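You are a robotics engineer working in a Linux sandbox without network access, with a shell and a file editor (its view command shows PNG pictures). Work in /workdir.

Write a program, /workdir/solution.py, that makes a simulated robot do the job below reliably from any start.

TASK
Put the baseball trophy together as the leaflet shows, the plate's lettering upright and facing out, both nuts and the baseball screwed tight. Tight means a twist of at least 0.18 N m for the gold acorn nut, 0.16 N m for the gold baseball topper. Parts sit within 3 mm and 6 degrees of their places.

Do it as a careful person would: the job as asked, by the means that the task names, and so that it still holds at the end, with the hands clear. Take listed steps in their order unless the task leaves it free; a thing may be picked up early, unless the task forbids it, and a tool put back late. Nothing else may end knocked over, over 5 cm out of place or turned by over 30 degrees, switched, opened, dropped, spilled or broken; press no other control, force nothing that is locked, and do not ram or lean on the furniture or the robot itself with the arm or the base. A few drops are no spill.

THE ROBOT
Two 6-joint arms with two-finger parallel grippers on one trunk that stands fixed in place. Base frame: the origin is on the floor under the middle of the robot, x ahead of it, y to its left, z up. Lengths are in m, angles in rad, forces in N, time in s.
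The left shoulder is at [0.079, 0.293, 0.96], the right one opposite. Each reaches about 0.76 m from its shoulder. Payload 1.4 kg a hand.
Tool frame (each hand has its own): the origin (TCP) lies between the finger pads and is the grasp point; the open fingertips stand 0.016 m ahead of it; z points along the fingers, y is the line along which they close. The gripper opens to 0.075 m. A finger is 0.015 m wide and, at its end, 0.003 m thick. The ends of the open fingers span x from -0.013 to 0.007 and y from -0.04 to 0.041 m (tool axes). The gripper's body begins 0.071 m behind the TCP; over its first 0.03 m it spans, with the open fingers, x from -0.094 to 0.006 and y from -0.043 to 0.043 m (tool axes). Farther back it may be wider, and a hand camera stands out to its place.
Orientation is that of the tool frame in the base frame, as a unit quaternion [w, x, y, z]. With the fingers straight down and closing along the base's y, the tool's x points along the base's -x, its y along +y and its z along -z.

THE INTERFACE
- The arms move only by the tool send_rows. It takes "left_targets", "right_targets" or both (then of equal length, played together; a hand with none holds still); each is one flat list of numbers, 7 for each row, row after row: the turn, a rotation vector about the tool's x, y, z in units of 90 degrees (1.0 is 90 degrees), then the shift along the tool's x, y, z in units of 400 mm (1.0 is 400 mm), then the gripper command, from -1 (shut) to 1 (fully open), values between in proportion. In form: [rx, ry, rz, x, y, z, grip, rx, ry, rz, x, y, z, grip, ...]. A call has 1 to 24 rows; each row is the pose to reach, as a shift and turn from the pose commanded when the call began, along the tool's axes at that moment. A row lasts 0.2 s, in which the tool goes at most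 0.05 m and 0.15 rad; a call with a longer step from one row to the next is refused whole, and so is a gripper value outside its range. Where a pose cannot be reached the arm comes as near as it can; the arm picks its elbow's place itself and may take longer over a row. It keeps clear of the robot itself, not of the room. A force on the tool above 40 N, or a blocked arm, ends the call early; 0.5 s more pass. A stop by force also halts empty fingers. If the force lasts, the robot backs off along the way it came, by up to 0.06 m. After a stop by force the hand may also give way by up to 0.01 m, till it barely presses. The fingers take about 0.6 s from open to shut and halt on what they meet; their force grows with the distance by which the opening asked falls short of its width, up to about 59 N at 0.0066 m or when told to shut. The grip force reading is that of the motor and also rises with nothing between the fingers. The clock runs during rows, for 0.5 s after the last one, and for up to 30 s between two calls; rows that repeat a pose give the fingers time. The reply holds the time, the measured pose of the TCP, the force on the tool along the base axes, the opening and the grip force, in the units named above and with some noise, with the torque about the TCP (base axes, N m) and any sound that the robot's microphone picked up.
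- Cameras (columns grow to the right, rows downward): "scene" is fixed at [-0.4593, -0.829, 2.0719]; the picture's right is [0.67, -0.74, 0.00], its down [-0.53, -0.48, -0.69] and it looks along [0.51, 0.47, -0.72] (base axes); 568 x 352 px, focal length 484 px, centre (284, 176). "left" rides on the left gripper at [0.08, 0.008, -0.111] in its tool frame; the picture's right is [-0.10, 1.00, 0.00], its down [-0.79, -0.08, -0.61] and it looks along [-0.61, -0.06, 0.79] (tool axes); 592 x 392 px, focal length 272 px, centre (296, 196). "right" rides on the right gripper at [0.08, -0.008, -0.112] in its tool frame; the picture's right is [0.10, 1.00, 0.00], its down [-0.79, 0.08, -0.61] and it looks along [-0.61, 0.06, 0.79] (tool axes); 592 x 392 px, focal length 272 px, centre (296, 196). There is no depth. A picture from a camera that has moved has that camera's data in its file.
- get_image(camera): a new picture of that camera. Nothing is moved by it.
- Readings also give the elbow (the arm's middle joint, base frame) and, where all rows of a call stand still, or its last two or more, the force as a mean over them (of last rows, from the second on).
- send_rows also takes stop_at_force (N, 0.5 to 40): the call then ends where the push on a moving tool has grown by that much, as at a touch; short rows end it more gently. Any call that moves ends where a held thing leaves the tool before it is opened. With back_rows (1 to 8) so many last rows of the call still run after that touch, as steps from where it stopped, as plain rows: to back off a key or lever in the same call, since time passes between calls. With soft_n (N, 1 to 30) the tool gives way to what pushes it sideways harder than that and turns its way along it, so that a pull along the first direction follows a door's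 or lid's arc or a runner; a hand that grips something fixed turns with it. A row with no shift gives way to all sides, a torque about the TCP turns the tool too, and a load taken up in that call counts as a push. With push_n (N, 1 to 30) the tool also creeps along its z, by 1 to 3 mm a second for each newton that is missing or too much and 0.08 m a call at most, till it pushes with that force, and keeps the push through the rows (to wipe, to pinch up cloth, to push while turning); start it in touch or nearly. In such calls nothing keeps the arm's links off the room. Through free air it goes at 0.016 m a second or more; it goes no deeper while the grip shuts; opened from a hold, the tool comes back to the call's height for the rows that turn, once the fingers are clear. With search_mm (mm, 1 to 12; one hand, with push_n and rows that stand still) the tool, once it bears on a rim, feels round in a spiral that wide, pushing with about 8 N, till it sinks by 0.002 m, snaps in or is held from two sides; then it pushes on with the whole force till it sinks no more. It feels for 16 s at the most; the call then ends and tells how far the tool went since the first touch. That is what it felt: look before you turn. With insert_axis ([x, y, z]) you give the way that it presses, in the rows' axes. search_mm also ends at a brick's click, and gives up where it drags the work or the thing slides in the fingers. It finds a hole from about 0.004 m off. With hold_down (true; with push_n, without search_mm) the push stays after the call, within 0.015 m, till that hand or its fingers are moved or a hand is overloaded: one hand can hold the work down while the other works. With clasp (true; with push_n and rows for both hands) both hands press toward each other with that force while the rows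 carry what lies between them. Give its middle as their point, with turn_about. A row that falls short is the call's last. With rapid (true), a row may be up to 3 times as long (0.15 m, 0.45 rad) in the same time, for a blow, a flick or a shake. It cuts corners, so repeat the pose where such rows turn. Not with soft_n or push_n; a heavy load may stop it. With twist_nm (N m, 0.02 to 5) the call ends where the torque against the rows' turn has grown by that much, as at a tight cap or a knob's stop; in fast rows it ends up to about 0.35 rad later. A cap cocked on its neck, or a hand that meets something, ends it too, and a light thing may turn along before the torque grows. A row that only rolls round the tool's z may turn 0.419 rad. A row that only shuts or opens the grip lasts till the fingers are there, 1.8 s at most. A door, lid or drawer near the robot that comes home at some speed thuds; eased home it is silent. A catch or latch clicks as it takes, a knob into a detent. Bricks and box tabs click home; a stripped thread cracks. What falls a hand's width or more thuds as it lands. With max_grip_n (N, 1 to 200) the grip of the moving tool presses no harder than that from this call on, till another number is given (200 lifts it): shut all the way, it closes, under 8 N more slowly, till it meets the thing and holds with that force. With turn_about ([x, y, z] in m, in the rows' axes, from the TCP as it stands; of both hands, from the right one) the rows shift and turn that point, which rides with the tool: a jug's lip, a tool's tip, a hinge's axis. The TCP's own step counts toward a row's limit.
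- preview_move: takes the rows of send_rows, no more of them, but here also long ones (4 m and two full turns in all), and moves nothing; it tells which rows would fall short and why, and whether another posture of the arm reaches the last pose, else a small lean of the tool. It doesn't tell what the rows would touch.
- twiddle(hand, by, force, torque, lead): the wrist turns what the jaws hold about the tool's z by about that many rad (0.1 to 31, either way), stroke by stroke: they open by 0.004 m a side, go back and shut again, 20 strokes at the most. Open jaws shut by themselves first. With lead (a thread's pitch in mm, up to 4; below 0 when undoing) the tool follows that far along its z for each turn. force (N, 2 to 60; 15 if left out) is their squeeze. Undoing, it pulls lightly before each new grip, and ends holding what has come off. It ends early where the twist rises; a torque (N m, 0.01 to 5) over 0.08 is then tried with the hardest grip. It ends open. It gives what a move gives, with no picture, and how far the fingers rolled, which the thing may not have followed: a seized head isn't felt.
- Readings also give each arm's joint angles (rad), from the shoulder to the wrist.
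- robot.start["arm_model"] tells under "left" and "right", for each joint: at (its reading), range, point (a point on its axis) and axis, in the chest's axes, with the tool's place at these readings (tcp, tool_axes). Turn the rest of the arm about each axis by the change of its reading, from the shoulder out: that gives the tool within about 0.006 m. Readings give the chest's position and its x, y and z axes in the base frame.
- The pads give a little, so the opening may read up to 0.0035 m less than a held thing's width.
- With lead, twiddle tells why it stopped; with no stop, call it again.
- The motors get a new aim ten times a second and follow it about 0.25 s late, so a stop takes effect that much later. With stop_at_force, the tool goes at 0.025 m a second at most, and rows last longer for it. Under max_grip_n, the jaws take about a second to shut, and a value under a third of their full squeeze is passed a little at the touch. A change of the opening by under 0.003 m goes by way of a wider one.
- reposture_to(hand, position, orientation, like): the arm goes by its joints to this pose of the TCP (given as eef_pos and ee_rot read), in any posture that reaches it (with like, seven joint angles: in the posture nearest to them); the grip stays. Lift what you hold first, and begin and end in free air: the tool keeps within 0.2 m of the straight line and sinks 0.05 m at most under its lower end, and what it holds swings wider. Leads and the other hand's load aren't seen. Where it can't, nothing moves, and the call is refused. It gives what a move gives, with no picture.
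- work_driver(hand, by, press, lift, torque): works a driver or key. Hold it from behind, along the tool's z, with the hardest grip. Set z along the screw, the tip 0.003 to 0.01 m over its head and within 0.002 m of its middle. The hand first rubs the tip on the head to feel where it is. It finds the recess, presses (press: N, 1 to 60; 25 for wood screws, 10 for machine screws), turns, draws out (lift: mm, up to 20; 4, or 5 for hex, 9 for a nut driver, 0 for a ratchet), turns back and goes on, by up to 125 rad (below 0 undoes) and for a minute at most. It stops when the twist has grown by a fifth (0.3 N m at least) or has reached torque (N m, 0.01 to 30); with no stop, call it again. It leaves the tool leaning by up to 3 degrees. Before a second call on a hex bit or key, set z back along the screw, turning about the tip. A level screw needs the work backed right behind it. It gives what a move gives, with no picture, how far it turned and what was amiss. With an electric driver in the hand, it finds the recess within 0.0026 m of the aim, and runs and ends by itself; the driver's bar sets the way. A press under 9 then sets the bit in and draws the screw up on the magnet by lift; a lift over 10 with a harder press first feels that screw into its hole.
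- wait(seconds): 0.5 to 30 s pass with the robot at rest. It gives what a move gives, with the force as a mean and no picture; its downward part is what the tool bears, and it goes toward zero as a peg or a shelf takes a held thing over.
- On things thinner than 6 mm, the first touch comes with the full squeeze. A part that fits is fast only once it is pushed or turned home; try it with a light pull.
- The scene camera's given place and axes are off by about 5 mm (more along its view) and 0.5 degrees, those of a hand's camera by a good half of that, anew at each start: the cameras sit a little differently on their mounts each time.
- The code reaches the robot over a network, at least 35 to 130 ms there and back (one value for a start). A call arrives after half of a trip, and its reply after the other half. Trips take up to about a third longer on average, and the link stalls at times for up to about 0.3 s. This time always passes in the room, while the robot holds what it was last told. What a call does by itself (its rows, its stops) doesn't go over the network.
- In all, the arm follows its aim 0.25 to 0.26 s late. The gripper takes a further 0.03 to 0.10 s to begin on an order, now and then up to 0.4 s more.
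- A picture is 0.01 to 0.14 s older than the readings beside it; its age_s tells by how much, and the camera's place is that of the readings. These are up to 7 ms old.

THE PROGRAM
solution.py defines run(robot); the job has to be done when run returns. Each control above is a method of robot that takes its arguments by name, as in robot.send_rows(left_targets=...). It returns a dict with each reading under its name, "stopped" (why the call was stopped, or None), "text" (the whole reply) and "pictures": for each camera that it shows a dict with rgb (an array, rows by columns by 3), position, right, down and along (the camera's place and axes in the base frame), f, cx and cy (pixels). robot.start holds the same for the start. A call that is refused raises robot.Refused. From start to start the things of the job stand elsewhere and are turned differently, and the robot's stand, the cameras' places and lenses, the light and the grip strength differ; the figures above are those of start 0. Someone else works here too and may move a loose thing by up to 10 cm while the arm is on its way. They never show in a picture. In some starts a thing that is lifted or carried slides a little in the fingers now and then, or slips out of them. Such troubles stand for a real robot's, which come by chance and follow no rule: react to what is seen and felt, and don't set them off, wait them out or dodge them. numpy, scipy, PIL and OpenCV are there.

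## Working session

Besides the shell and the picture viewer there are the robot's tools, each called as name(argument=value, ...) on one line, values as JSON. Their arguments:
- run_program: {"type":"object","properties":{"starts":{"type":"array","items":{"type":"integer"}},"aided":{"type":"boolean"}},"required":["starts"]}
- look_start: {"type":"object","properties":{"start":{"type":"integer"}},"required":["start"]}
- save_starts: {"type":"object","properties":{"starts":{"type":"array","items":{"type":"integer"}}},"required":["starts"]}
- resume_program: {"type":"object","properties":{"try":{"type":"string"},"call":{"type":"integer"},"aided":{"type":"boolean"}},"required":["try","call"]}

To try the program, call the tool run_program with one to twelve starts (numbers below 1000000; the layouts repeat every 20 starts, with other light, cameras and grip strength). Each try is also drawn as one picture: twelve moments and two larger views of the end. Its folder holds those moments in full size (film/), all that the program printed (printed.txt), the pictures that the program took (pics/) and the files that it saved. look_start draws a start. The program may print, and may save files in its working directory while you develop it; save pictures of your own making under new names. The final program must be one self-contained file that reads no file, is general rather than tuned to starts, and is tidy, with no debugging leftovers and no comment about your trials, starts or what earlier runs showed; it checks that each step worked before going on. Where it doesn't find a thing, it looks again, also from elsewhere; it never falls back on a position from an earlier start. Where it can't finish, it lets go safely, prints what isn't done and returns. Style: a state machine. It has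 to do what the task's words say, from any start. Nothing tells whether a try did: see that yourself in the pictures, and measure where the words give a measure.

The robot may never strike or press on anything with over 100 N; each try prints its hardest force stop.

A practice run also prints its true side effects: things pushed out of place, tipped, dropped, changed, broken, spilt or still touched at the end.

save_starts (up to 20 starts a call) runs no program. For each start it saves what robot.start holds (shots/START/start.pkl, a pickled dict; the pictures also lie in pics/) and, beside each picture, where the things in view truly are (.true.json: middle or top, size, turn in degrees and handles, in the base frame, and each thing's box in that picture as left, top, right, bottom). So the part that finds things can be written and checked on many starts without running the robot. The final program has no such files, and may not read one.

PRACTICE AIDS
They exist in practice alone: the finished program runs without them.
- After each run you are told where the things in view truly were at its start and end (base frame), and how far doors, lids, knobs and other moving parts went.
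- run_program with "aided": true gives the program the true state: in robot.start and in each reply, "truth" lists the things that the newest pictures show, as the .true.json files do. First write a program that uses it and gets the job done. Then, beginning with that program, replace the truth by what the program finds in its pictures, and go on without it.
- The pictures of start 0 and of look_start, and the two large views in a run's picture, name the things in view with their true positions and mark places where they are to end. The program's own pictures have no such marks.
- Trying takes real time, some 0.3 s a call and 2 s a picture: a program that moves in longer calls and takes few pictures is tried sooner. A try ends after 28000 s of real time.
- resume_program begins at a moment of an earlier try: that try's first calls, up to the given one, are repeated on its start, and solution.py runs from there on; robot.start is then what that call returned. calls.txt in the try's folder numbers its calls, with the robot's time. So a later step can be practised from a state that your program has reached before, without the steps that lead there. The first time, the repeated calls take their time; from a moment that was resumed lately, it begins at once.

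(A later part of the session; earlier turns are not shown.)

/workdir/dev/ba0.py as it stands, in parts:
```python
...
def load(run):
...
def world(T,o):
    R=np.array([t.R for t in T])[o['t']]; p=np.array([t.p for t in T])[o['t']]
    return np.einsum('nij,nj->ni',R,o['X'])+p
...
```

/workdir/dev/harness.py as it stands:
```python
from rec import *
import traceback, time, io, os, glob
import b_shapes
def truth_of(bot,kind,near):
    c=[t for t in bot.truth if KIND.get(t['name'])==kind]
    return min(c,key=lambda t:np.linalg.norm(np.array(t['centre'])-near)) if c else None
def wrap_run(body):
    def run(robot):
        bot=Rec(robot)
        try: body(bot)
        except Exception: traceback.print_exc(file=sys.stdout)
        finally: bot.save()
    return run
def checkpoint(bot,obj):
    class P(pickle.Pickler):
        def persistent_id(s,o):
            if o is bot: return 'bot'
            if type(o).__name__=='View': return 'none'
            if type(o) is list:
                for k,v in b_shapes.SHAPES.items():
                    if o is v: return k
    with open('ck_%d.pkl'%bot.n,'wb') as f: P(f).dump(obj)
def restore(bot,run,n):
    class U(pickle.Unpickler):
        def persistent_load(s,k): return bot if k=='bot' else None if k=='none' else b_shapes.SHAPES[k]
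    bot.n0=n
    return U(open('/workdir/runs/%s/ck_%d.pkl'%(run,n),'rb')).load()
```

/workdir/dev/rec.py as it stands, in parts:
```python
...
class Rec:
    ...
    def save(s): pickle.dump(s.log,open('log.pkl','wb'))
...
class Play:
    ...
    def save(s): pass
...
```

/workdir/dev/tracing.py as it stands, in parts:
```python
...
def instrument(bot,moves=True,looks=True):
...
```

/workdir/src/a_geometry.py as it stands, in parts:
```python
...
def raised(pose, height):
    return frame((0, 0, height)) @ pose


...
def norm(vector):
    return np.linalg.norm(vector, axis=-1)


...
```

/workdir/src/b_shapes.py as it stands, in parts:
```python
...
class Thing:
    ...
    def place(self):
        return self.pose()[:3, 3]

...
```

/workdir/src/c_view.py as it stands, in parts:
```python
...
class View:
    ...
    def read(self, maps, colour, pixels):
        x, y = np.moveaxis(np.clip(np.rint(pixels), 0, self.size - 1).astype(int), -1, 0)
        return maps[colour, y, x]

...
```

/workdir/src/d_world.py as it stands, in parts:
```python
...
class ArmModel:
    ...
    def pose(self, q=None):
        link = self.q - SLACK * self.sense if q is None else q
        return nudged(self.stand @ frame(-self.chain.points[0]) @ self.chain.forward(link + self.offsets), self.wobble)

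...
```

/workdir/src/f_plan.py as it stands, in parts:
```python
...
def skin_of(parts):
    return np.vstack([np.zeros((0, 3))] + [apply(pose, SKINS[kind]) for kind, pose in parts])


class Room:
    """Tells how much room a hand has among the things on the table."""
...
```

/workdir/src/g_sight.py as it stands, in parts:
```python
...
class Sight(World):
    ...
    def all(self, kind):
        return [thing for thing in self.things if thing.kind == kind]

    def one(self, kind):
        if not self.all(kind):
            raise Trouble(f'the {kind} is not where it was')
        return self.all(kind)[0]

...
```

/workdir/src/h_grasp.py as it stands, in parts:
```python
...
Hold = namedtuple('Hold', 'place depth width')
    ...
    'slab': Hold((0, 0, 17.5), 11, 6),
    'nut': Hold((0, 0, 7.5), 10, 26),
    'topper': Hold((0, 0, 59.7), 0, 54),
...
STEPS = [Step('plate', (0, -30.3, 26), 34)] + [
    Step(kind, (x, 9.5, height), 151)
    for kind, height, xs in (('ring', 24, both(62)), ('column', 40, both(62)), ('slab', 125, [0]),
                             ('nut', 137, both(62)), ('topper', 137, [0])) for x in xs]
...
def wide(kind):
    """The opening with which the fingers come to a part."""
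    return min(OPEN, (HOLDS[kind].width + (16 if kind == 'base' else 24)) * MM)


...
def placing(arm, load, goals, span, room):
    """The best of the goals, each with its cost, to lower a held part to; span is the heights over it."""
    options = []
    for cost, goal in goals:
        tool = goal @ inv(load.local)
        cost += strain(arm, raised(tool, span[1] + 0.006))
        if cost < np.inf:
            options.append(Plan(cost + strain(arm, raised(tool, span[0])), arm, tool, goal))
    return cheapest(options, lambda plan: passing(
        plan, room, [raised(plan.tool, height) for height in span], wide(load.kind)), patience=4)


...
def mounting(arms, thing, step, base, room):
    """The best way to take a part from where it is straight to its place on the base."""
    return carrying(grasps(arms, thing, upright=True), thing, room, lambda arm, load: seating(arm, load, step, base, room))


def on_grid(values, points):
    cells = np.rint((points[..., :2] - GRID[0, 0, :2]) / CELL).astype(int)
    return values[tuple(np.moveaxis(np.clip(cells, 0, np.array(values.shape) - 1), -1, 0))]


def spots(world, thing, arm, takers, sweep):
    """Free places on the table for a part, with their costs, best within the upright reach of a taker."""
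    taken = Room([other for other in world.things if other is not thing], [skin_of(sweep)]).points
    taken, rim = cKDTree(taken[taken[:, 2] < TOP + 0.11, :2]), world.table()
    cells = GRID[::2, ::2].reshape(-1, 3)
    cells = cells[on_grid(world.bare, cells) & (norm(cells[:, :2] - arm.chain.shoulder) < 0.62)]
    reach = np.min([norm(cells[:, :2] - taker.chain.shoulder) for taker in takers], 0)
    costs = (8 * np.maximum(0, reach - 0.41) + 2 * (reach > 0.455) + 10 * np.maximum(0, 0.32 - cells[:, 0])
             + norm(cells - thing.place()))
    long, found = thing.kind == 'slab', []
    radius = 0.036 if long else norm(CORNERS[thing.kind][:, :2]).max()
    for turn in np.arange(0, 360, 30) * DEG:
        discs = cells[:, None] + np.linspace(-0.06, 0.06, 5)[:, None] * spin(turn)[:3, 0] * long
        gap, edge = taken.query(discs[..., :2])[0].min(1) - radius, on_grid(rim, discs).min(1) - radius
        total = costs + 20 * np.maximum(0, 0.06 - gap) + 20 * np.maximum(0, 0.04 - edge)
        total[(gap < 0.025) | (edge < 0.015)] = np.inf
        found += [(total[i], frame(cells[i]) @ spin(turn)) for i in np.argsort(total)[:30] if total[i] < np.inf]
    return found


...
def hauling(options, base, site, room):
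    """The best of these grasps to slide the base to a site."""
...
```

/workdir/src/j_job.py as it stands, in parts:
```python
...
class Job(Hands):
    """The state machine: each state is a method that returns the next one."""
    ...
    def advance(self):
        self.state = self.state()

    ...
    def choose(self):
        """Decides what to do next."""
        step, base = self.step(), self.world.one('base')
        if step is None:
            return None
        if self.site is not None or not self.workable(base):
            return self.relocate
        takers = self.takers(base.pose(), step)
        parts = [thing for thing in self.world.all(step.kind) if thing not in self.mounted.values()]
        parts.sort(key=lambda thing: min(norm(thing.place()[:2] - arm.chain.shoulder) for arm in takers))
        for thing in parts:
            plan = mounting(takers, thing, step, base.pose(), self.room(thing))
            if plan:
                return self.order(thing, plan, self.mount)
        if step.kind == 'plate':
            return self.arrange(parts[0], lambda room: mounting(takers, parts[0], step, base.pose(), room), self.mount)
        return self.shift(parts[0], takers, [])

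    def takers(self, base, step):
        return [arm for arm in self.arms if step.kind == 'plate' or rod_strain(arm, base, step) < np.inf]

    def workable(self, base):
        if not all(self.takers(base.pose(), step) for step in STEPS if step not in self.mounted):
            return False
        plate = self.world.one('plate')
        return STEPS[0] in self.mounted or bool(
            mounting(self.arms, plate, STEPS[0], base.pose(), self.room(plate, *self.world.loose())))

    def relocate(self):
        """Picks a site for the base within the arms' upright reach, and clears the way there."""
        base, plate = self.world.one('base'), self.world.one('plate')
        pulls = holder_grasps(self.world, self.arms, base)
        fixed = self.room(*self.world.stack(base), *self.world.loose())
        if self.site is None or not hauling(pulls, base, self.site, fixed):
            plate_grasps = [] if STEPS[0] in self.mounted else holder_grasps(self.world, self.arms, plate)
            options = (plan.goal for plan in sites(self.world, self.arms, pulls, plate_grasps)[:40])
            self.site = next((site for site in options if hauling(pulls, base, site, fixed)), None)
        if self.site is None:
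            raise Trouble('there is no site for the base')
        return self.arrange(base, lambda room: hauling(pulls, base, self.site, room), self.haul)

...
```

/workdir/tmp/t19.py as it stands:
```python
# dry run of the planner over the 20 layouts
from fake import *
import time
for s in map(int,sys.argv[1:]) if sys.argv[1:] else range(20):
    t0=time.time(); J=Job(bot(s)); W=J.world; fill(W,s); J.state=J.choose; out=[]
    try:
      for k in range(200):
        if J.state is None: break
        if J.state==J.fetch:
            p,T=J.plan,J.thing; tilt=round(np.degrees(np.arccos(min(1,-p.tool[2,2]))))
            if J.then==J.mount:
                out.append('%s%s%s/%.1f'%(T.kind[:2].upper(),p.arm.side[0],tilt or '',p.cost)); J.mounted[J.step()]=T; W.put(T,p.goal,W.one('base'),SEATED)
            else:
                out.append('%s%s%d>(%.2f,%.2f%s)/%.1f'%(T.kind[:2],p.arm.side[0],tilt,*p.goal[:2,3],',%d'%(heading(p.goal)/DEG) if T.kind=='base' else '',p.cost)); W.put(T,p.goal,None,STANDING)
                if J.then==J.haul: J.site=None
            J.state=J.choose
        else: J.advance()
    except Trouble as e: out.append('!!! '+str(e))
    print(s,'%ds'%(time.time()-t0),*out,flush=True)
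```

```bash
cd /workdir/tmp; cat o1.txt o2.txt
```

```text
0 116s slr0>(0.46,-0.50)/0.9 nur0>(0.48,-0.36)/0.3 bar30>(0.38,-0.20,-93)/2.6 PLl30/3.3 rir33>(0.50,-0.26)/1.6 RIr/0.4 ril25>(0.42,-0.04)/2.2 RIr/0.4 COr/0.3 COr/0.2 SLr/0.1 nur0>(0.46,-0.36)/0.0 nur0>(0.46,-0.36)/0.0 nur0>(0.46,-0.36)/0.0 nur0>(0.46,-0.36)/0.0 nur0>(0.46,-0.36)/0.0 nur0>(0.46,-0.36)/0.0 nur0>(0.46,-0.36)/0.0 nur0>(0.46,-0.36)/0.0 nur0>(0.46,-0.36)/0.0 nur0>(0.46,-0.36)/0.0 nur0>(0.46,-0.36)/0.0 nur0>(0.46,-0.36)/0.0 nur0>(0.46,-0.36)/0.0 nur0>(0.46,-0.36)/0.0 nur0>(0.46,-0.36)/0.0 nur0>(0.46,-0.36)/0.0 nur0>(0.46,-0.36)/0.0 nur0>(0.46,-0.36)/0.0 nur0>(0.46,-0.36)/0.0 nur0>(0.46,-0.36)/0.0 nur0>(0.46,-0.36)/0.0 nur0>(0.46,-0.36)/0.0 nur0>(0.46,-0.36)/0.0 nur0>(0.46,-0.36)/0.0 nur0>(0.46,-0.36)/0.0 nur0>(0.46,-0.36)/0.0 nur0>(0.46,-0.36)/0.0 nur0>(0.46,-0.36)/0.0 nur0>(0.46,-0.36)/0.0 nur0>(0.46,-0.36)/0.0 nur0>(0.46,-0.36)/0.0 nur0>(0.46,-0.36)/0.0 nur0>(0.46,-0.36)/0.0 nur0>(0.46,-0.36)/0.0 nur0>(0.46,-0.36)/0.0 nur0>(0.46,-0.36)/0.0 nur0>(0.46,-0.36)/0.0 nur0>(0.46,-0.36)/0.0 nur0>(0.46,-0.36)/0.0 nur0>(0.46,-0.36)/0.0 nur0>(0.46,-0.36)/0.0 nur0>(0.46,-0.36)/0.0 nur0>(0.46,-0.36)/0.0 nur0>(0.46,-0.36)/0.0 nur0>(0.46,-0.36)/0.0 nur0>(0.46,-0.36)/0.0 nur0>(0.46,-0.36)/0.0 nur0>(0.46,-0.36)/0.0 nur0>(0.46,-0.36)/0.0 nur0>(0.46,-0.36)/0.0 nur0>(0.46,-0.36)/0.0 nur0>(0.46,-0.36)/0.0 nur0>(0.46,-0.36)/0.0 nur0>(0.46,-0.36)/0.0 nur0>(0.46,-0.36)/0.0 nur0>(0.46,-0.36)/0.0 nur0>(0.46,-0.36)/0.0 nur0>(0.46,-0.36)/0.0 nur0>(0.46,-0.36)/0.0 nur0>(0.46,-0.36)/0.0 nur0>(0.46,-0.36)/0.0 nur0>(0.46,-0.36)/0.0 nur0>(0.46,-0.36)/0.0 nur0>(0.46,-0.36)/0.0 nur0>(0.46,-0.36)/0.0 nur0>(0.46,-0.36)/0.0 nur0>(0.46,-0.36)/0.0 nur0>(0.46,-0.36)/0.0 nur0>(0.46,-0.36)/0.0 nur0>(0.46,-0.36)/0.0 nur0>(0.46,-0.36)/0.0 nur0>(0.46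,-0.36)/0.0 nur0>(0.46,-0.36)/0.0 nur0>(0.46,-0.36)/0.0 nur0>(0.46,-0.36)/0.0 nur0>(0.46,-0.36)/0.0 nur0>(0.46,-0.36)/0.0 nur0>(0.46,-0.36)/0.0 nur0>(0.46,-0.36)/0.0 nur0>(0.46,-0.36)/0.0 nur0>(0.46,-0.36)/0.0 nur0>(0.46,-0.36)/0.0 nur0>(0.46,-0.36)/0.0 nur0>(0.46,-0.36)/0.0 nur0>(0.46,-0.36)/0.0 nur0>(0.46,-0.36)/0.0 nur0>(0.46,-0.36)/0.0
1 91s rir0>(0.42,-0.52)/0.4 bar45>(0.42,-0.20,-93)/3.8 PLl38/4.8 RIr/0.4 ril33>(0.42,-0.04)/2.1 RIr/0.3 COr/1.2 col64>(0.42,-0.04)/4.0 COr/0.2 SLr/0.3 nur33>(0.46,-0.38)/1.4 nur0>(0.46,-0.38)/0.0 nur0>(0.46,-0.38)/0.0 nur0>(0.46,-0.38)/0.0 nur0>(0.46,-0.38)/0.0 nur0>(0.46,-0.38)/0.0 nur0>(0.46,-0.38)/0.0 nur0>(0.46,-0.38)/0.0 nur0>(0.46,-0.38)/0.0 nur0>(0.46,-0.38)/0.0 nur0>(0.46,-0.38)/0.0 nur0>(0.46,-0.38)/0.0 nur0>(0.46,-0.38)/0.0 nur0>(0.46,-0.38)/0.0 nur0>(0.46,-0.38)/0.0 nur0>(0.46,-0.38)/0.0 nur0>(0.46,-0.38)/0.0 nur0>(0.46,-0.38)/0.0 nur0>(0.46,-0.38)/0.0 nur0>(0.46,-0.38)/0.0 nur0>(0.46,-0.38)/0.0 nur0>(0.46,-0.38)/0.0 nur0>(0.46,-0.38)/0.0 nur0>(0.46,-0.38)/0.0 nur0>(0.46,-0.38)/0.0 nur0>(0.46,-0.38)/0.0 nur0>(0.46,-0.38)/0.0 nur0>(0.46,-0.38)/0.0 nur0>(0.46,-0.38)/0.0 nur0>(0.46,-0.38)/0.0 nur0>(0.46,-0.38)/0.0 nur0>(0.46,-0.38)/0.0 nur0>(0.46,-0.38)/0.0 nur0>(0.46,-0.38)/0.0 nur0>(0.46,-0.38)/0.0 nur0>(0.46,-0.38)/0.0 nur0>(0.46,-0.38)/0.0 nur0>(0.46,-0.38)/0.0 nur0>(0.46,-0.38)/0.0 nur0>(0.46,-0.38)/0.0 nur0>(0.46,-0.38)/0.0 nur0>(0.46,-0.38)/0.0 nur0>(0.46,-0.38)/0.0 nur0>(0.46,-0.38)/0.0 nur0>(0.46,-0.38)/0.0 nur0>(0.46,-0.38)/0.0 nur0>(0.46,-0.38)/0.0 nur0>(0.46,-0.38)/0.0 nur0>(0.46,-0.38)/0.0 nur0>(0.46,-0.38)/0.0 nur0>(0.46,-0.38)/0.0 nur0>(0.46,-0.38)/0.0 nur0>(0.46,-0.38)/0.0 nur0>(0.46,-0.38)/0.0 nur0>(0.46,-0.38)/0.0 nur0>(0.46,-0.38)/0.0 nur0>(0.46,-0.38)/0.0 nur0>(0.46,-0.38)/0.0 nur0>(0.46,-0.38)/0.0 nur0>(0.46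,-0.38)/0.0 nur0>(0.46,-0.38)/0.0 nur0>(0.46,-0.38)/0.0 nur0>(0.46,-0.38)/0.0 nur0>(0.46,-0.38)/0.0 nur0>(0.46,-0.38)/0.0 nur0>(0.46,-0.38)/0.0 nur0>(0.46,-0.38)/0.0 nur0>(0.46,-0.38)/0.0 nur0>(0.46,-0.38)/0.0 nur0>(0.46,-0.38)/0.0 nur0>(0.46,-0.38)/0.0 nur0>(0.46,-0.38)/0.0 nur0>(0.46,-0.38)/0.0 nur0>(0.46,-0.38)/0.0 nur0>(0.46,-0.38)/0.0 nur0>(0.46,-0.38)/0.0 nur0>(0.46,-0.38)/0.0 nur0>(0.46,-0.38)/0.0 nur0>(0.46,-0.38)/0.0 nur0>(0.46,-0.38)/0.0 nur0>(0.46,-0.38)/0.0 nur0>(0.46,-0.38)/0.0 nur0>(0.46,-0.38)/0.0 nur0>(0.46,-0.38)/0.0 nur0>(0.46,-0.38)/0.0 nur0>(0.46,-0.38)/0.0 nur0>(0.46,-0.38)/0.0 nur0>(0.46,-0.38)/0.0 nur0>(0.46,-0.38)/0.0
2 276s bar30>(0.34,0.00,-93)/2.0 bar30>(0.34,0.00,-93)/1.8 bar30>(0.34,0.00,-93)/1.8 bar30>(0.34,0.00,-93)/1.8 bar30>(0.34,0.00,-93)/1.8 bar30>(0.34,0.00,-93)/1.8 bar30>(0.34,0.00,-93)/1.8 bar30>(0.34,0.00,-93)/1.8 bar30>(0.34,0.00,-93)/1.8 bar30>(0.34,0.00,-93)/1.8 bar30>(0.34,0.00,-93)/1.8 bar30>(0.34,0.00,-93)/1.8 bar30>(0.34,0.00,-93)/1.8 bar30>(0.34,0.00,-93)/1.8 bar30>(0.34,0.00,-93)/1.8 bar30>(0.34,0.00,-93)/1.8 bar30>(0.34,0.00,-93)/1.8 bar30>(0.34,0.00,-93)/1.8 bar30>(0.34,0.00,-93)/1.8 bar30>(0.34,0.00,-93)/1.8 bar30>(0.34,0.00,-93)/1.8 bar30>(0.34,0.00,-93)/1.8 bar30>(0.34,0.00,-93)/1.8 bar30>(0.34,0.00,-93)/1.8 bar30>(0.34,0.00,-93)/1.8 bar30>(0.34,0.00,-93)/1.8 bar30>(0.34,0.00,-93)/1.8 bar30>(0.34,0.00,-93)/1.8 bar30>(0.34,0.00,-93)/1.8 bar30>(0.34,0.00,-93)/1.8 bar30>(0.34,0.00,-93)/1.8 bar30>(0.34,0.00,-93)/1.8 bar30>(0.34,0.00,-93)/1.8 bar30>(0.34,0.00,-93)/1.8 bar30>(0.34,0.00,-93)/1.8 bar30>(0.34,0.00,-93)/1.8 bar30>(0.34,0.00,-93)/1.8 bar30>(0.34,0.00,-93)/1.8 bar30>(0.34,0.00,-93)/1.8 bar30>(0.34,0.00,-93)/1.8 bar30>(0.34,0.00,-93)/1.8 bar30>(0.34,0.00,-93)/1.8 bar30>(0.34,0.00,-93)/1.8 bar30>(0.34,0.00,-93)/1.8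 bar30>(0.34,0.00,-93)/1.8 bar30>(0.34,0.00,-93)/1.8 bar30>(0.34,0.00,-93)/1.8 bar30>(0.34,0.00,-93)/1.8 bar30>(0.34,0.00,-93)/1.8 bar30>(0.34,0.00,-93)/1.8 bar30>(0.34,0.00,-93)/1.8 bar30>(0.34,0.00,-93)/1.8 bar30>(0.34,0.00,-93)/1.8 bar30>(0.34,0.00,-93)/1.8 bar30>(0.34,0.00,-93)/1.8 bar30>(0.34,0.00,-93)/1.8 bar30>(0.34,0.00,-93)/1.8 bar30>(0.34,0.00,-93)/1.8 bar30>(0.34,0.00,-93)/1.8 bar30>(0.34,0.00,-93)/1.8 bar30>(0.34,0.00,-93)/1.8 bar30>(0.34,0.00,-93)/1.8 bar30>(0.34,0.00,-93)/1.8 bar30>(0.34,0.00,-93)/1.8 bar30>(0.34,0.00,-93)/1.8 bar30>(0.34,0.00,-93)/1.8
10 166s slr0>(0.44,-0.40)/0.2 bar30>(0.34,-0.16,-93)/2.1 PLl30/2.8 RIr/1.0 ril0>(0.32,0.02)/0.9 RIr/0.3 COr/0.9 col0>(0.32,0.02)/0.3 COr/0.3 SLr/0.1 nul0>(0.32,0.02)/0.2 nur0>(0.32,0.02)/0.0 nur0>(0.32,0.02)/0.0 nur0>(0.32,0.02)/0.0 nur0>(0.32,0.02)/0.0 nur0>(0.32,0.02)/0.0 nur0>(0.32,0.02)/0.0 nur0>(0.32,0.02)/0.0 nur0>(0.32,0.02)/0.0 nur0>(0.32,0.02)/0.0 nur0>(0.32,0.02)/0.0 nur0>(0.32,0.02)/0.0 nur0>(0.32,0.02)/0.0 nur0>(0.32,0.02)/0.0 nur0>(0.32,0.02)/0.0 nur0>(0.32,0.02)/0.0 nur0>(0.32,0.02)/0.0 nur0>(0.32,0.02)/0.0 nur0>(0.32,0.02)/0.0 nur0>(0.32,0.02)/0.0 nur0>(0.32,0.02)/0.0 nur0>(0.32,0.02)/0.0 nur0>(0.32,0.02)/0.0 nur0>(0.32,0.02)/0.0 nur0>(0.32,0.02)/0.0 nur0>(0.32,0.02)/0.0 nur0>(0.32,0.02)/0.0 nur0>(0.32,0.02)/0.0 nur0>(0.32,0.02)/0.0 nur0>(0.32,0.02)/0.0 nur0>(0.32,0.02)/0.0 nur0>(0.32,0.02)/0.0 nur0>(0.32,0.02)/0.0 nur0>(0.32,0.02)/0.0 nur0>(0.32,0.02)/0.0 nur0>(0.32,0.02)/0.0 nur0>(0.32,0.02)/0.0 nur0>(0.32,0.02)/0.0 nur0>(0.32,0.02)/0.0 nur0>(0.32,0.02)/0.0 nur0>(0.32,0.02)/0.0 nur0>(0.32,0.02)/0.0 nur0>(0.32,0.02)/0.0 nur0>(0.32,0.02)/0.0 nur0>(0.32,0.02)/0.0 nur0>(0.32,0.02)/0.0 nur0>(0.32,0.02)/0.0 nur0>(0.32,0.02)/0.0 nur0>(0.32,0.02)/0.0 nur0>(0.32,0.02)/0.0 nur0>(0.32,0.02)/0.0 nur0>(0.32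,0.02)/0.0 nur0>(0.32,0.02)/0.0 nur0>(0.32,0.02)/0.0 nur0>(0.32,0.02)/0.0 nur0>(0.32,0.02)/0.0 nur0>(0.32,0.02)/0.0 nur0>(0.32,0.02)/0.0 nur0>(0.32,0.02)/0.0 nur0>(0.32,0.02)/0.0 nur0>(0.32,0.02)/0.0 nur0>(0.32,0.02)/0.0 nur0>(0.32,0.02)/0.0 nur0>(0.32,0.02)/0.0 nur0>(0.32,0.02)/0.0 nur0>(0.32,0.02)/0.0 nur0>(0.32,0.02)/0.0 nur0>(0.32,0.02)/0.0 nur0>(0.32,0.02)/0.0 nur0>(0.32,0.02)/0.0 nur0>(0.32,0.02)/0.0 nur0>(0.32,0.02)/0.0 nur0>(0.32,0.02)/0.0 nur0>(0.32,0.02)/0.0 nur0>(0.32,0.02)/0.0 nur0>(0.32,0.02)/0.0 nur0>(0.32,0.02)/0.0 nur0>(0.32,0.02)/0.0 nur0>(0.32,0.02)/0.0 nur0>(0.32,0.02)/0.0 nur0>(0.32,0.02)/0.0 nur0>(0.32,0.02)/0.0 nur0>(0.32,0.02)/0.0 nur0>(0.32,0.02)/0.0 nur0>(0.32,0.02)/0.0 nur0>(0.32,0.02)/0.0 nur0>(0.32,0.02)/0.0 nur0>(0.32,0.02)/0.0 nur0>(0.32,0.02)/0.0
11 133s nur0>(0.34,-0.60)/0.4 rir0>(0.42,-0.56)/1.2 bar30>(0.36,-0.20,-93)/2.9 PLl30/2.7 RIr/0.4 rir33>(0.48,-0.30)/1.5 RIr/0.3 cor52>(0.46,-0.34)/2.0 COr/0.3 col40>(0.36,-0.04)/2.1 COr/0.2 SLr/0.2 nur0>(0.34,-0.60)/0.0 nur0>(0.34,-0.60)/0.0 nur0>(0.34,-0.60)/0.0 nur0>(0.34,-0.60)/0.0 nur0>(0.34,-0.60)/0.0 nur0>(0.34,-0.60)/0.0 nur0>(0.34,-0.60)/0.0 nur0>(0.34,-0.60)/0.0 nur0>(0.34,-0.60)/0.0 nur0>(0.34,-0.60)/0.0 nur0>(0.34,-0.60)/0.0 nur0>(0.34,-0.60)/0.0 nur0>(0.34,-0.60)/0.0 nur0>(0.34,-0.60)/0.0 nur0>(0.34,-0.60)/0.0 nur0>(0.34,-0.60)/0.0 nur0>(0.34,-0.60)/0.0 nur0>(0.34,-0.60)/0.0 nur0>(0.34,-0.60)/0.0 nur0>(0.34,-0.60)/0.0 nur0>(0.34,-0.60)/0.0 nur0>(0.34,-0.60)/0.0 nur0>(0.34,-0.60)/0.0 nur0>(0.34,-0.60)/0.0 nur0>(0.34,-0.60)/0.0 nur0>(0.34,-0.60)/0.0 nur0>(0.34,-0.60)/0.0 nur0>(0.34,-0.60)/0.0 nur0>(0.34,-0.60)/0.0 nur0>(0.34,-0.60)/0.0 nur0>(0.34,-0.60)/0.0 nur0>(0.34,-0.60)/0.0 nur0>(0.34,-0.60)/0.0 nur0>(0.34,-0.60)/0.0 nur0>(0.34,-0.60)/0.0 nur0>(0.34,-0.60)/0.0 nur0>(0.34,-0.60)/0.0 nur0>(0.34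,-0.60)/0.0 nur0>(0.34,-0.60)/0.0 nur0>(0.34,-0.60)/0.0 nur0>(0.34,-0.60)/0.0 nur0>(0.34,-0.60)/0.0 nur0>(0.34,-0.60)/0.0 nur0>(0.34,-0.60)/0.0 nur0>(0.34,-0.60)/0.0 nur0>(0.34,-0.60)/0.0 nur0>(0.34,-0.60)/0.0 nur0>(0.34,-0.60)/0.0 nur0>(0.34,-0.60)/0.0 nur0>(0.34,-0.60)/0.0 nur0>(0.34,-0.60)/0.0 nur0>(0.34,-0.60)/0.0 nur0>(0.34,-0.60)/0.0 nur0>(0.34,-0.60)/0.0 nur0>(0.34,-0.60)/0.0 nur0>(0.34,-0.60)/0.0 nur0>(0.34,-0.60)/0.0 nur0>(0.34,-0.60)/0.0 nur0>(0.34,-0.60)/0.0 nur0>(0.34,-0.60)/0.0 nur0>(0.34,-0.60)/0.0 nur0>(0.34,-0.60)/0.0 nur0>(0.34,-0.60)/0.0 nur0>(0.34,-0.60)/0.0 nur0>(0.34,-0.60)/0.0 nur0>(0.34,-0.60)/0.0 nur0>(0.34,-0.60)/0.0 nur0>(0.34,-0.60)/0.0 nur0>(0.34,-0.60)/0.0 nur0>(0.34,-0.60)/0.0 nur0>(0.34,-0.60)/0.0 nur0>(0.34,-0.60)/0.0 nur0>(0.34,-0.60)/0.0 nur0>(0.34,-0.60)/0.0 nur0>(0.34,-0.60)/0.0 nur0>(0.34,-0.60)/0.0 nur0>(0.34,-0.60)/0.0 nur0>(0.34,-0.60)/0.0 nur0>(0.34,-0.60)/0.0 nur0>(0.34,-0.60)/0.0 nur0>(0.34,-0.60)/0.0 nur0>(0.34,-0.60)/0.0 nur0>(0.34,-0.60)/0.0 nur0>(0.34,-0.60)/0.0 nur0>(0.34,-0.60)/0.0 nur0>(0.34,-0.60)/0.0
12 97s tor0>(0.36,0.00)/0.5 rir15>(0.34,-0.44)/1.4 bar30>(0.36,-0.18,-93)/3.1 PLl30/2.9 RIr/0.8 RIr/1.1 COr/0.3 col40>(0.48,-0.14)/2.2 COr/0.2 SLr/0.2 nur0>(0.36,-0.36)/0.7 nur0>(0.36,-0.36)/0.0 nur0>(0.36,-0.36)/0.0 nur0>(0.36,-0.36)/0.0 nur0>(0.36,-0.36)/0.0 nur0>(0.36,-0.36)/0.0 nur0>(0.36,-0.36)/0.0 nur0>(0.36,-0.36)/0.0 nur0>(0.36,-0.36)/0.0 nur0>(0.36,-0.36)/0.0 nur0>(0.36,-0.36)/0.0 nur0>(0.36,-0.36)/0.0 nur0>(0.36,-0.36)/0.0 nur0>(0.36,-0.36)/0.0 nur0>(0.36,-0.36)/0.0 nur0>(0.36,-0.36)/0.0 nur0>(0.36,-0.36)/0.0 nur0>(0.36,-0.36)/0.0 nur0>(0.36,-0.36)/0.0 nur0>(0.36,-0.36)/0.0 nur0>(0.36,-0.36)/0.0 nur0>(0.36,-0.36)/0.0 nur0>(0.36,-0.36)/0.0 nur0>(0.36,-0.36)/0.0 nur0>(0.36,-0.36)/0.0 nur0>(0.36,-0.36)/0.0 nur0>(0.36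,-0.36)/0.0 nur0>(0.36,-0.36)/0.0 nur0>(0.36,-0.36)/0.0 nur0>(0.36,-0.36)/0.0 nur0>(0.36,-0.36)/0.0 nur0>(0.36,-0.36)/0.0 nur0>(0.36,-0.36)/0.0 nur0>(0.36,-0.36)/0.0 nur0>(0.36,-0.36)/0.0 nur0>(0.36,-0.36)/0.0 nur0>(0.36,-0.36)/0.0 nur0>(0.36,-0.36)/0.0 nur0>(0.36,-0.36)/0.0 nur0>(0.36,-0.36)/0.0 nur0>(0.36,-0.36)/0.0 nur0>(0.36,-0.36)/0.0 nur0>(0.36,-0.36)/0.0 nur0>(0.36,-0.36)/0.0 nur0>(0.36,-0.36)/0.0 nur0>(0.36,-0.36)/0.0 nur0>(0.36,-0.36)/0.0 nur0>(0.36,-0.36)/0.0 nur0>(0.36,-0.36)/0.0 nur0>(0.36,-0.36)/0.0 nur0>(0.36,-0.36)/0.0 nur0>(0.36,-0.36)/0.0 nur0>(0.36,-0.36)/0.0 nur0>(0.36,-0.36)/0.0 nur0>(0.36,-0.36)/0.0 nur0>(0.36,-0.36)/0.0 nur0>(0.36,-0.36)/0.0 nur0>(0.36,-0.36)/0.0 nur0>(0.36,-0.36)/0.0 nur0>(0.36,-0.36)/0.0 nur0>(0.36,-0.36)/0.0 nur0>(0.36,-0.36)/0.0 nur0>(0.36,-0.36)/0.0 nur0>(0.36,-0.36)/0.0 nur0>(0.36,-0.36)/0.0 nur0>(0.36,-0.36)/0.0 nur0>(0.36,-0.36)/0.0 nur0>(0.36,-0.36)/0.0 nur0>(0.36,-0.36)/0.0 nur0>(0.36,-0.36)/0.0 nur0>(0.36,-0.36)/0.0 nur0>(0.36,-0.36)/0.0 nur0>(0.36,-0.36)/0.0 nur0>(0.36,-0.36)/0.0 nur0>(0.36,-0.36)/0.0 nur0>(0.36,-0.36)/0.0 nur0>(0.36,-0.36)/0.0 nur0>(0.36,-0.36)/0.0 nur0>(0.36,-0.36)/0.0 nur0>(0.36,-0.36)/0.0 nur0>(0.36,-0.36)/0.0 nur0>(0.36,-0.36)/0.0 nur0>(0.36,-0.36)/0.0 nur0>(0.36,-0.36)/0.0 nur0>(0.36,-0.36)/0.0 nur0>(0.36,-0.36)/0.0 nur0>(0.36,-0.36)/0.0 nur0>(0.36,-0.36)/0.0
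13 120s cor0>(0.42,-0.44)/0.2 slr0>(0.42,-0.56)/1.0 bar30>(0.38,-0.22,-93)/2.4 PLr30/3.4 RIr/0.9 ril15>(0.42,-0.08)/2.0 RIr/0.7 COr/0.3 col58>(0.40,-0.08)/3.2 COr/0.2 SLr/0.4 nur33>(0.44,-0.40)/1.6 nur0>(0.44,-0.40)/0.0 nur0>(0.44,-0.40)/0.0 nur0>(0.44,-0.40)/0.0 nur0>(0.44,-0.40)/0.0 nur0>(0.44,-0.40)/0.0 nur0>(0.44,-0.40)/0.0 nur0>(0.44,-0.40)/0.0 nur0>(0.44,-0.40)/0.0 nur0>(0.44,-0.40)/0.0 nur0>(0.44,-0.40)/0.0 nur0>(0.44,-0.40)/0.0 nur0>(0.44,-0.40)/0.0 nur0>(0.44,-0.40)/0.0 nur0>(0.44,-0.40)/0.0 nur0>(0.44,-0.40)/0.0 nur0>(0.44,-0.40)/0.0 nur0>(0.44,-0.40)/0.0 nur0>(0.44,-0.40)/0.0 nur0>(0.44,-0.40)/0.0 nur0>(0.44,-0.40)/0.0 nur0>(0.44,-0.40)/0.0 nur0>(0.44,-0.40)/0.0 nur0>(0.44,-0.40)/0.0 nur0>(0.44,-0.40)/0.0 nur0>(0.44,-0.40)/0.0 nur0>(0.44,-0.40)/0.0 nur0>(0.44,-0.40)/0.0 nur0>(0.44,-0.40)/0.0 nur0>(0.44,-0.40)/0.0 nur0>(0.44,-0.40)/0.0 nur0>(0.44,-0.40)/0.0 nur0>(0.44,-0.40)/0.0 nur0>(0.44,-0.40)/0.0 nur0>(0.44,-0.40)/0.0 nur0>(0.44,-0.40)/0.0 nur0>(0.44,-0.40)/0.0 nur0>(0.44,-0.40)/0.0 nur0>(0.44,-0.40)/0.0 nur0>(0.44,-0.40)/0.0 nur0>(0.44,-0.40)/0.0 nur0>(0.44,-0.40)/0.0 nur0>(0.44,-0.40)/0.0 nur0>(0.44,-0.40)/0.0 nur0>(0.44,-0.40)/0.0 nur0>(0.44,-0.40)/0.0 nur0>(0.44,-0.40)/0.0 nur0>(0.44,-0.40)/0.0 nur0>(0.44,-0.40)/0.0 nur0>(0.44,-0.40)/0.0 nur0>(0.44,-0.40)/0.0 nur0>(0.44,-0.40)/0.0 nur0>(0.44,-0.40)/0.0 nur0>(0.44,-0.40)/0.0 nur0>(0.44,-0.40)/0.0 nur0>(0.44,-0.40)/0.0 nur0>(0.44,-0.40)/0.0 nur0>(0.44,-0.40)/0.0 nur0>(0.44,-0.40)/0.0 nur0>(0.44,-0.40)/0.0 nur0>(0.44,-0.40)/0.0 nur0>(0.44,-0.40)/0.0 nur0>(0.44,-0.40)/0.0 nur0>(0.44,-0.40)/0.0 nur0>(0.44,-0.40)/0.0 nur0>(0.44,-0.40)/0.0 nur0>(0.44,-0.40)/0.0 nur0>(0.44,-0.40)/0.0 nur0>(0.44,-0.40)/0.0 nur0>(0.44,-0.40)/0.0 nur0>(0.44,-0.40)/0.0 nur0>(0.44,-0.40)/0.0 nur0>(0.44,-0.40)/0.0 nur0>(0.44,-0.40)/0.0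 nur0>(0.44,-0.40)/0.0 nur0>(0.44,-0.40)/0.0 nur0>(0.44,-0.40)/0.0 nur0>(0.44,-0.40)/0.0 nur0>(0.44,-0.40)/0.0 nur0>(0.44,-0.40)/0.0 nur0>(0.44,-0.40)/0.0 nur0>(0.44,-0.40)/0.0 nur0>(0.44,-0.40)/0.0 nur0>(0.44,-0.40)/0.0 nur0>(0.44,-0.40)/0.0 nur0>(0.44,-0.40)/0.0 nur0>(0.44,-0.40)/0.0
```

```bash
kill -- -$(cat /tmp/bash_jobs.1000/674d272a16a9/pid); cd /workdir; python3 - <<'E'
p='src/h_grasp.py'; s=open(p).read()
s=s.replace("'nut': Hold((0, 0, 7.5), 10, 26)","'nut': Hold((0, 0, 9.5), 10, 26)")
s=s.replace("[raised(plan.tool, height) for height in span], wide(load.kind))","[raised(plan.tool, height + 0.002) for height in span], wide(load.kind))")
s=s.replace("cells = cells[on_grid(world.bare, cells) & (norm(cells[:, :2] - arm.chain.shoulder) < 0.62)]","cells = cells[on_grid(world.bare, cells) & (norm(cells[:, :2] - arm.chain.shoulder) < 0.62) & (norm(cells - thing.place()) > 0.03)]")
open(p,'w').write(s)
p='src/j_job.py'; s=open(p).read()
s=s.replace("not self.workable(base):","not self.workable(base.pose()):")
old=s[s.index("    def workable("):s.index("    def relocate(")]
s=s.replace(old,'''    def workable(self, site):
        """Tells if the steps that remain can be done with the base at this site."""
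        if not all(self.takers(site, step) for step in STEPS if step not in self.mounted):
            return False
        room = Room(self.world.all('block'), [skin_of([('base', site)])])
        return STEPS[0] in self.mounted or bool(mounting(self.arms, self.world.one('plate'), STEPS[0], site, room))

''')
s=s.replace("if hauling(pulls, base, site, fixed)), None)","if hauling(pulls, base, site, fixed) and self.workable(site)), None)")
open(p,'w').write(s)
s=open('tmp/t19.py').read().replace("range(200)","range(50)").replace("        if J.state is None: break","        if J.state is None or len(out)>22: break")
open('tmp/t19.py','w').write(s)
E
cd tmp; export OMP_NUM_THREADS=1 OPENBLAS_NUM_THREADS=1; (timeout 500 python3 t19.py 0 1 2 3 4 5 6 7 8 9 > o1.txt 2>&1 &  timeout 500 python3 t19.py 10 11 12 13 14 15 16 17 18 19 > o2.txt 2>&1; wait); cat o1.txt o2.txt | sed -E 's#/[0-9.]+##g; s/0\.//g' | cut -c1-330
```

```text
0 15s slr0>(46,-50) nur0>(48,-36) bar30>(38,-20,-93) PLl30 rir33>(50,-26) RIr ril25>(42,-04) RIr COr COr SLr NUr nul0>(40,00) NUr tol40>(40,-02) TOr
1 9s rir0>(42,-52) bar45>(42,-20,-93) PLl38 RIr ril33>(42,-04) RIr COr col64>(42,-04) COr SLr nur33>(46,-38) NUr nul0>(40,00) NUr tor33>(44,-40) TOr
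2 11s bar30>(34,02,-93) PLr30 RIl RIr col25>(48,26) COl COr slr0>(48,-06) sll25>(50,20) SLl NUl NUr TOl
3 11s nur0>(40,-42) rir0>(40,-52) bar16>(40,-18,-93) PLr38 RIr ril33>(52,-06) RIr COr COr SLr NUr nul25>(40,00) NUr tol0>(40,00) TOr
4 12s cor0>(34,-58) bar30>(36,-18,-93) PLl30 RIr ril33>(36,00) RIr COr col0>(36,00) COr SLr nul0>(38,00) NUr nur25>(46,-32) NUr tol33>(36,00) TOr
5 12s bar30>(34,-10,-93) PLr30 RIr ril33>(46,-10) RIr COr COr SLr NUr nur40>(46,-24) NUr tol0>(32,06) TOr
6 14s cor0>(44,-46) bar30>(34,-16,-93) PLl30 RIr RIr COr cor40>(44,-44) COr SLr NUr nul15>(28,04) NUr tor46>(46,-30) TOr
7 18s slr0>(44,-54) rir0>(50,-42) bar30>(40,-34,-103) PLr30 RIr cor0>(38,-18) cor58>(50,-20) ril46>(46,-14) RIr COr COr SLr nur25>(44,-16) NUr nul0>(36,-10) NUr TOr
8 10s slr0>(36,-60) tor0>(38,-42) bar30>(40,-18,-93) PLl30 rir25>(48,-34) RIr ril25>(40,00) RIr COr col58>(40,00) COr SLr NUr nul0>(40,00) NUr TOr
9 3s !!! there is no site for the base
10 10s slr0>(44,-40) bar30>(34,-16,-93) PLl30 RIr ril0>(32,02) RIr COr col0>(32,02) COr SLr NUr nur25>(46,-30) NUr tol0>(34,04) TOr
11 16s nur0>(34,-60) rir0>(40,-56) bar30>(36,-20,-93) PLl30 RIr rir33>(48,-30) RIr cor52>(46,-34) COr col40>(36,-04) COr SLr NUr nul0>(34,00) NUr tol0>(36,04) TOr
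12 11s tor0>(36,00) rir15>(34,-44) bar30>(36,-18,-93) PLl30 RIr RIr COr col40>(48,-14) COr SLr NUr nul15>(42,-04) NUr TOr
13 16s cor0>(42,-44) slr0>(42,-56) bar30>(38,-22,-93) PLr30 RIr ril15>(42,-08) RIr COr col58>(40,-08) COr SLr nur33>(44,-40) NUr nur33>(44,-40) NUr tol0>(42,16) tor33>(44,-40) TOr
14 13s bar30>(36,-20,-103) PLr30 RIr RIr COr col25>(32,06) COr SLr NUr nur33>(46,-34) NUr tol0>(32,06) TOr
15 11s rir0>(34,-60) bar30>(34,-16,-93) PLl30 RIr rir25>(46,-24) RIr COr COr SLr NUr nul0>(32,06) NUr TOr
16 9s bal30>(38,-20,-83) PLl30 RIr RIr COr COr SLr NUr nul25>(38,-02) NUr tol0>(38,02) TOr
17 13s tor0>(36,-64) bar30>(40,-22,-93) PLl45 RIr rir25>(50,-34) RIr cor33>(38,-38) COr col15>(38,-06) COr SLr nur25>(44,-40) NUr !!! the nut is out of reach
18 10s rir0>(40,-56) bar30>(42,-20,-93) PLr30 RIr rir40>(48,-36) RIr COr col58>(42,-04) COr SLr nur25>(44,-44) NUr nul0>(40,-04) NUr tol0>(42,-04) TOr
19 14s cor0>(38,-40) bar30>(36,-16,-93) PLl30 RIr rir33>(48,-26) RIr COr cor33>(46,-30) COr SLr NUr nul33>(34,04) NUr tor58>(46,-34) TOr
```

```bash
cd /workdir; cat >> dev/tracing.py <<'E'
def drive(bot,job,until=None,moves=True):
    """Runs the state machine with checkpoints; the trace goes to trace.txt."""
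    import contextlib
    instrument(bot,moves)
    with open('trace.txt','w') as f, contextlib.redirect_stdout(f):
        try:
            while job.state is not None:
                name=job.state.__name__
                if not isinstance(bot,Play): checkpoint(bot,job); bot.save()
                if until and until(job): break
                T,p=job.thing,job.plan
                print('==',bot.n,name,*((T.kind,p.arm.side,np.round(T.place()[:2],3),'tilt',round(np.degrees(np.arccos(min(1,-p.tool[2,2])))),job.then.__name__,np.round(p.goal[:2,3],2)) if name=='fetch' else ()),flush=True)
                job.advance()
        except Exception: traceback.print_exc(file=f)
    print(''.join(open('trace.txt').readlines()[-2:])[-300:])
E
cat > solution.py <<'E'
import sys; sys.path.insert(0,'/workdir/dev')
from tracing import *
def body(bot):
    drive(bot,Job(bot))
run=wrap_run(body)
E
cat > tmp/tr.sh <<'E'
#!/bin/bash
# tr.sh RUNPREFIX [regex] : trace lines
f=$(ls -d /workdir/runs/$1* | head -1)/trace.txt
grep -E "${2:-.}" $f | cut -c1-${3:-150}
E
chmod +x tmp/tr.sh
```

```text
(no output)
```

run_program(starts=[16], aided=true)

```text
start 16: the program ran to its end; ended at 90 s after 47 calls; force stops 0; side effects: none; picture: runs/017_start16/film.png
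truly, at the start (base frame, m): lettered plate middle [0.286, -0.038, 0.744], turned -67.0 degrees; gold foot ring middle [0.383, 0.056, 0.728], turned 62.0 degrees; red column middle [0.5, -0.027, 0.762], turned 62.0 degrees; gold foot ring middle [0.46, -0.351, 0.728], turned 31.0 degrees; red column middle [0.331, -0.389, 0.762], turned -89.0 degrees; marble top slab middle [0.412, -0.507, 0.733], turned -95.0 degrees; gold acorn nut middle [0.554, 0.052, 0.74], turned 52.0 degrees; gold acorn nut middle [0.302, -0.296, 0.74], turned -144.0 degrees; gold baseball topper middle [0.498, 0.228, 0.763], turned -95.0 degrees; slotted block middle [0.286, -0.038, 0.726], turned -67.0 degrees; marble trophy base middle [0.433, -0.162, 0.796], turned -93.0 degrees; leaflet middle [0.713, -0.184, 0.853], turned -95.0 degrees
truly, at the end (base frame, m): lettered plate middle [0.286, -0.038, 0.744], turned -67.0 degrees; gold foot ring middle [0.383, 0.056, 0.728], turned 62.0 degrees; red column middle [0.5, -0.027, 0.762], turned 62.0 degrees; gold foot ring middle [0.46, -0.351, 0.728], turned 31.0 degrees; red column middle [0.331, -0.389, 0.762], turned -89.0 degrees; marble top slab middle [0.412, -0.507, 0.733], turned -95.0 degrees; gold acorn nut middle [0.554, 0.052, 0.74], turned 52.0 degrees; gold acorn nut middle [0.302, -0.296, 0.74], turned -144.0 degrees; gold baseball topper middle [0.498, 0.228, 0.763], turned -95.0 degrees; slotted block middle [0.286, -0.038, 0.726], turned -67.0 degrees; marble trophy base middle [0.372, -0.199, 0.796], turned -84.0 degrees; leaflet middle [0.713, -0.184, 0.853], turned -95.0 degrees
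    raise Trouble(f'the {thing.kind} is not where it should be')
a_geometry.Trouble: the plate is not where it should be
```

```bash
cd /workdir; tmp/tr.sh 017 '^==|^  |grip|Tr' | grep -v choose
```

```text
== 0 survey
== 22 relocate
== 22 fetch base left [ 0.43 -0.16] tilt 30 haul [ 0.38 -0.2 ]
32 grip gap 15.8 60.1
== 32 haul
40 grip gap 31.6 0.0
== 42 fetch plate left [ 0.29 -0.04] tilt 30 mount [ 0.34 -0.2 ]
Traceback (most recent call last):
  File "/workdir/dev/tracing.py", line 39, in drive
    job.advance()
    ~~~~~~~~~~~^^
  File "/workdir/src/j_job.py", line 19, in advance
    self.state = self.state()
                 ~~~~~~~~~~^^
  File "/workdir/src/j_job.py", line 97, in fetch
    self.take(self.plan.arm, self.thing, self.plan.tool)
    ~~~~~~~~~^^^^^^^^^^^^^^^^^^^^^^^^^^^^^^^^^^^^^^^^^^^
  File "/workdir/src/i_skills.py", line 59, in take
    self.watch(arm, thing)
    ~~~~~~~~~~^^^^^^^^^^^^
  File "/workdir/src/i_skills.py", line 48, in watch
    raise Trouble(f'the {thing.kind} is not where it should be')
a_geometry.Trouble: the plate is not where it should be
```

```bash
cd /workdir; ls; ls src dev tmp | head -120; wc -l src/*.py; cat solution.py
```

```text
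bak
dev
pics
runs
shots
solution.py
src
start0
tmp
dev:
__pycache__
ba0.py
harness.py
kin.py
lib0.py
rec.py
shapefit.py
shapes0.py
tracing.py
util.py
vis0.py

src:
__pycache__
a_geometry.py
b_shapes.py
c_view.py
d_world.py
e_arm.py
f_plan.py
g_sight.py
h_grasp.py
i_skills.py
j_job.py

tmp:
a.png
b.png
fake.py
fing.py
fing2.py
fing3.py
fing4.py
m_scene_0.png
m_scene_1.png
mont.py
mv.py
o1.txt
o2.txt
ov
poses.pkl
replay.py
t1.py
t10.py
t11.py
t12.py
t13.py
t14.py
t15.py
t16.py
t17.py
t18.py
t19.py
t2.py
t3.py
t5.py
t6.py
t7.py
t8.py
t9.py
tr.sh
  164 src/a_geometry.py
  101 src/b_shapes.py
  224 src/c_view.py
  178 src/d_world.py
  111 src/e_arm.py
   83 src/f_plan.py
  121 src/g_sight.py
  234 src/h_grasp.py
  139 src/i_skills.py
  131 src/j_job.py
 1486 total
import sys; sys.path.insert(0,'/workdir/dev')
from tracing import *
def body(bot):
    drive(bot,Job(bot))
run=wrap_run(body)
```

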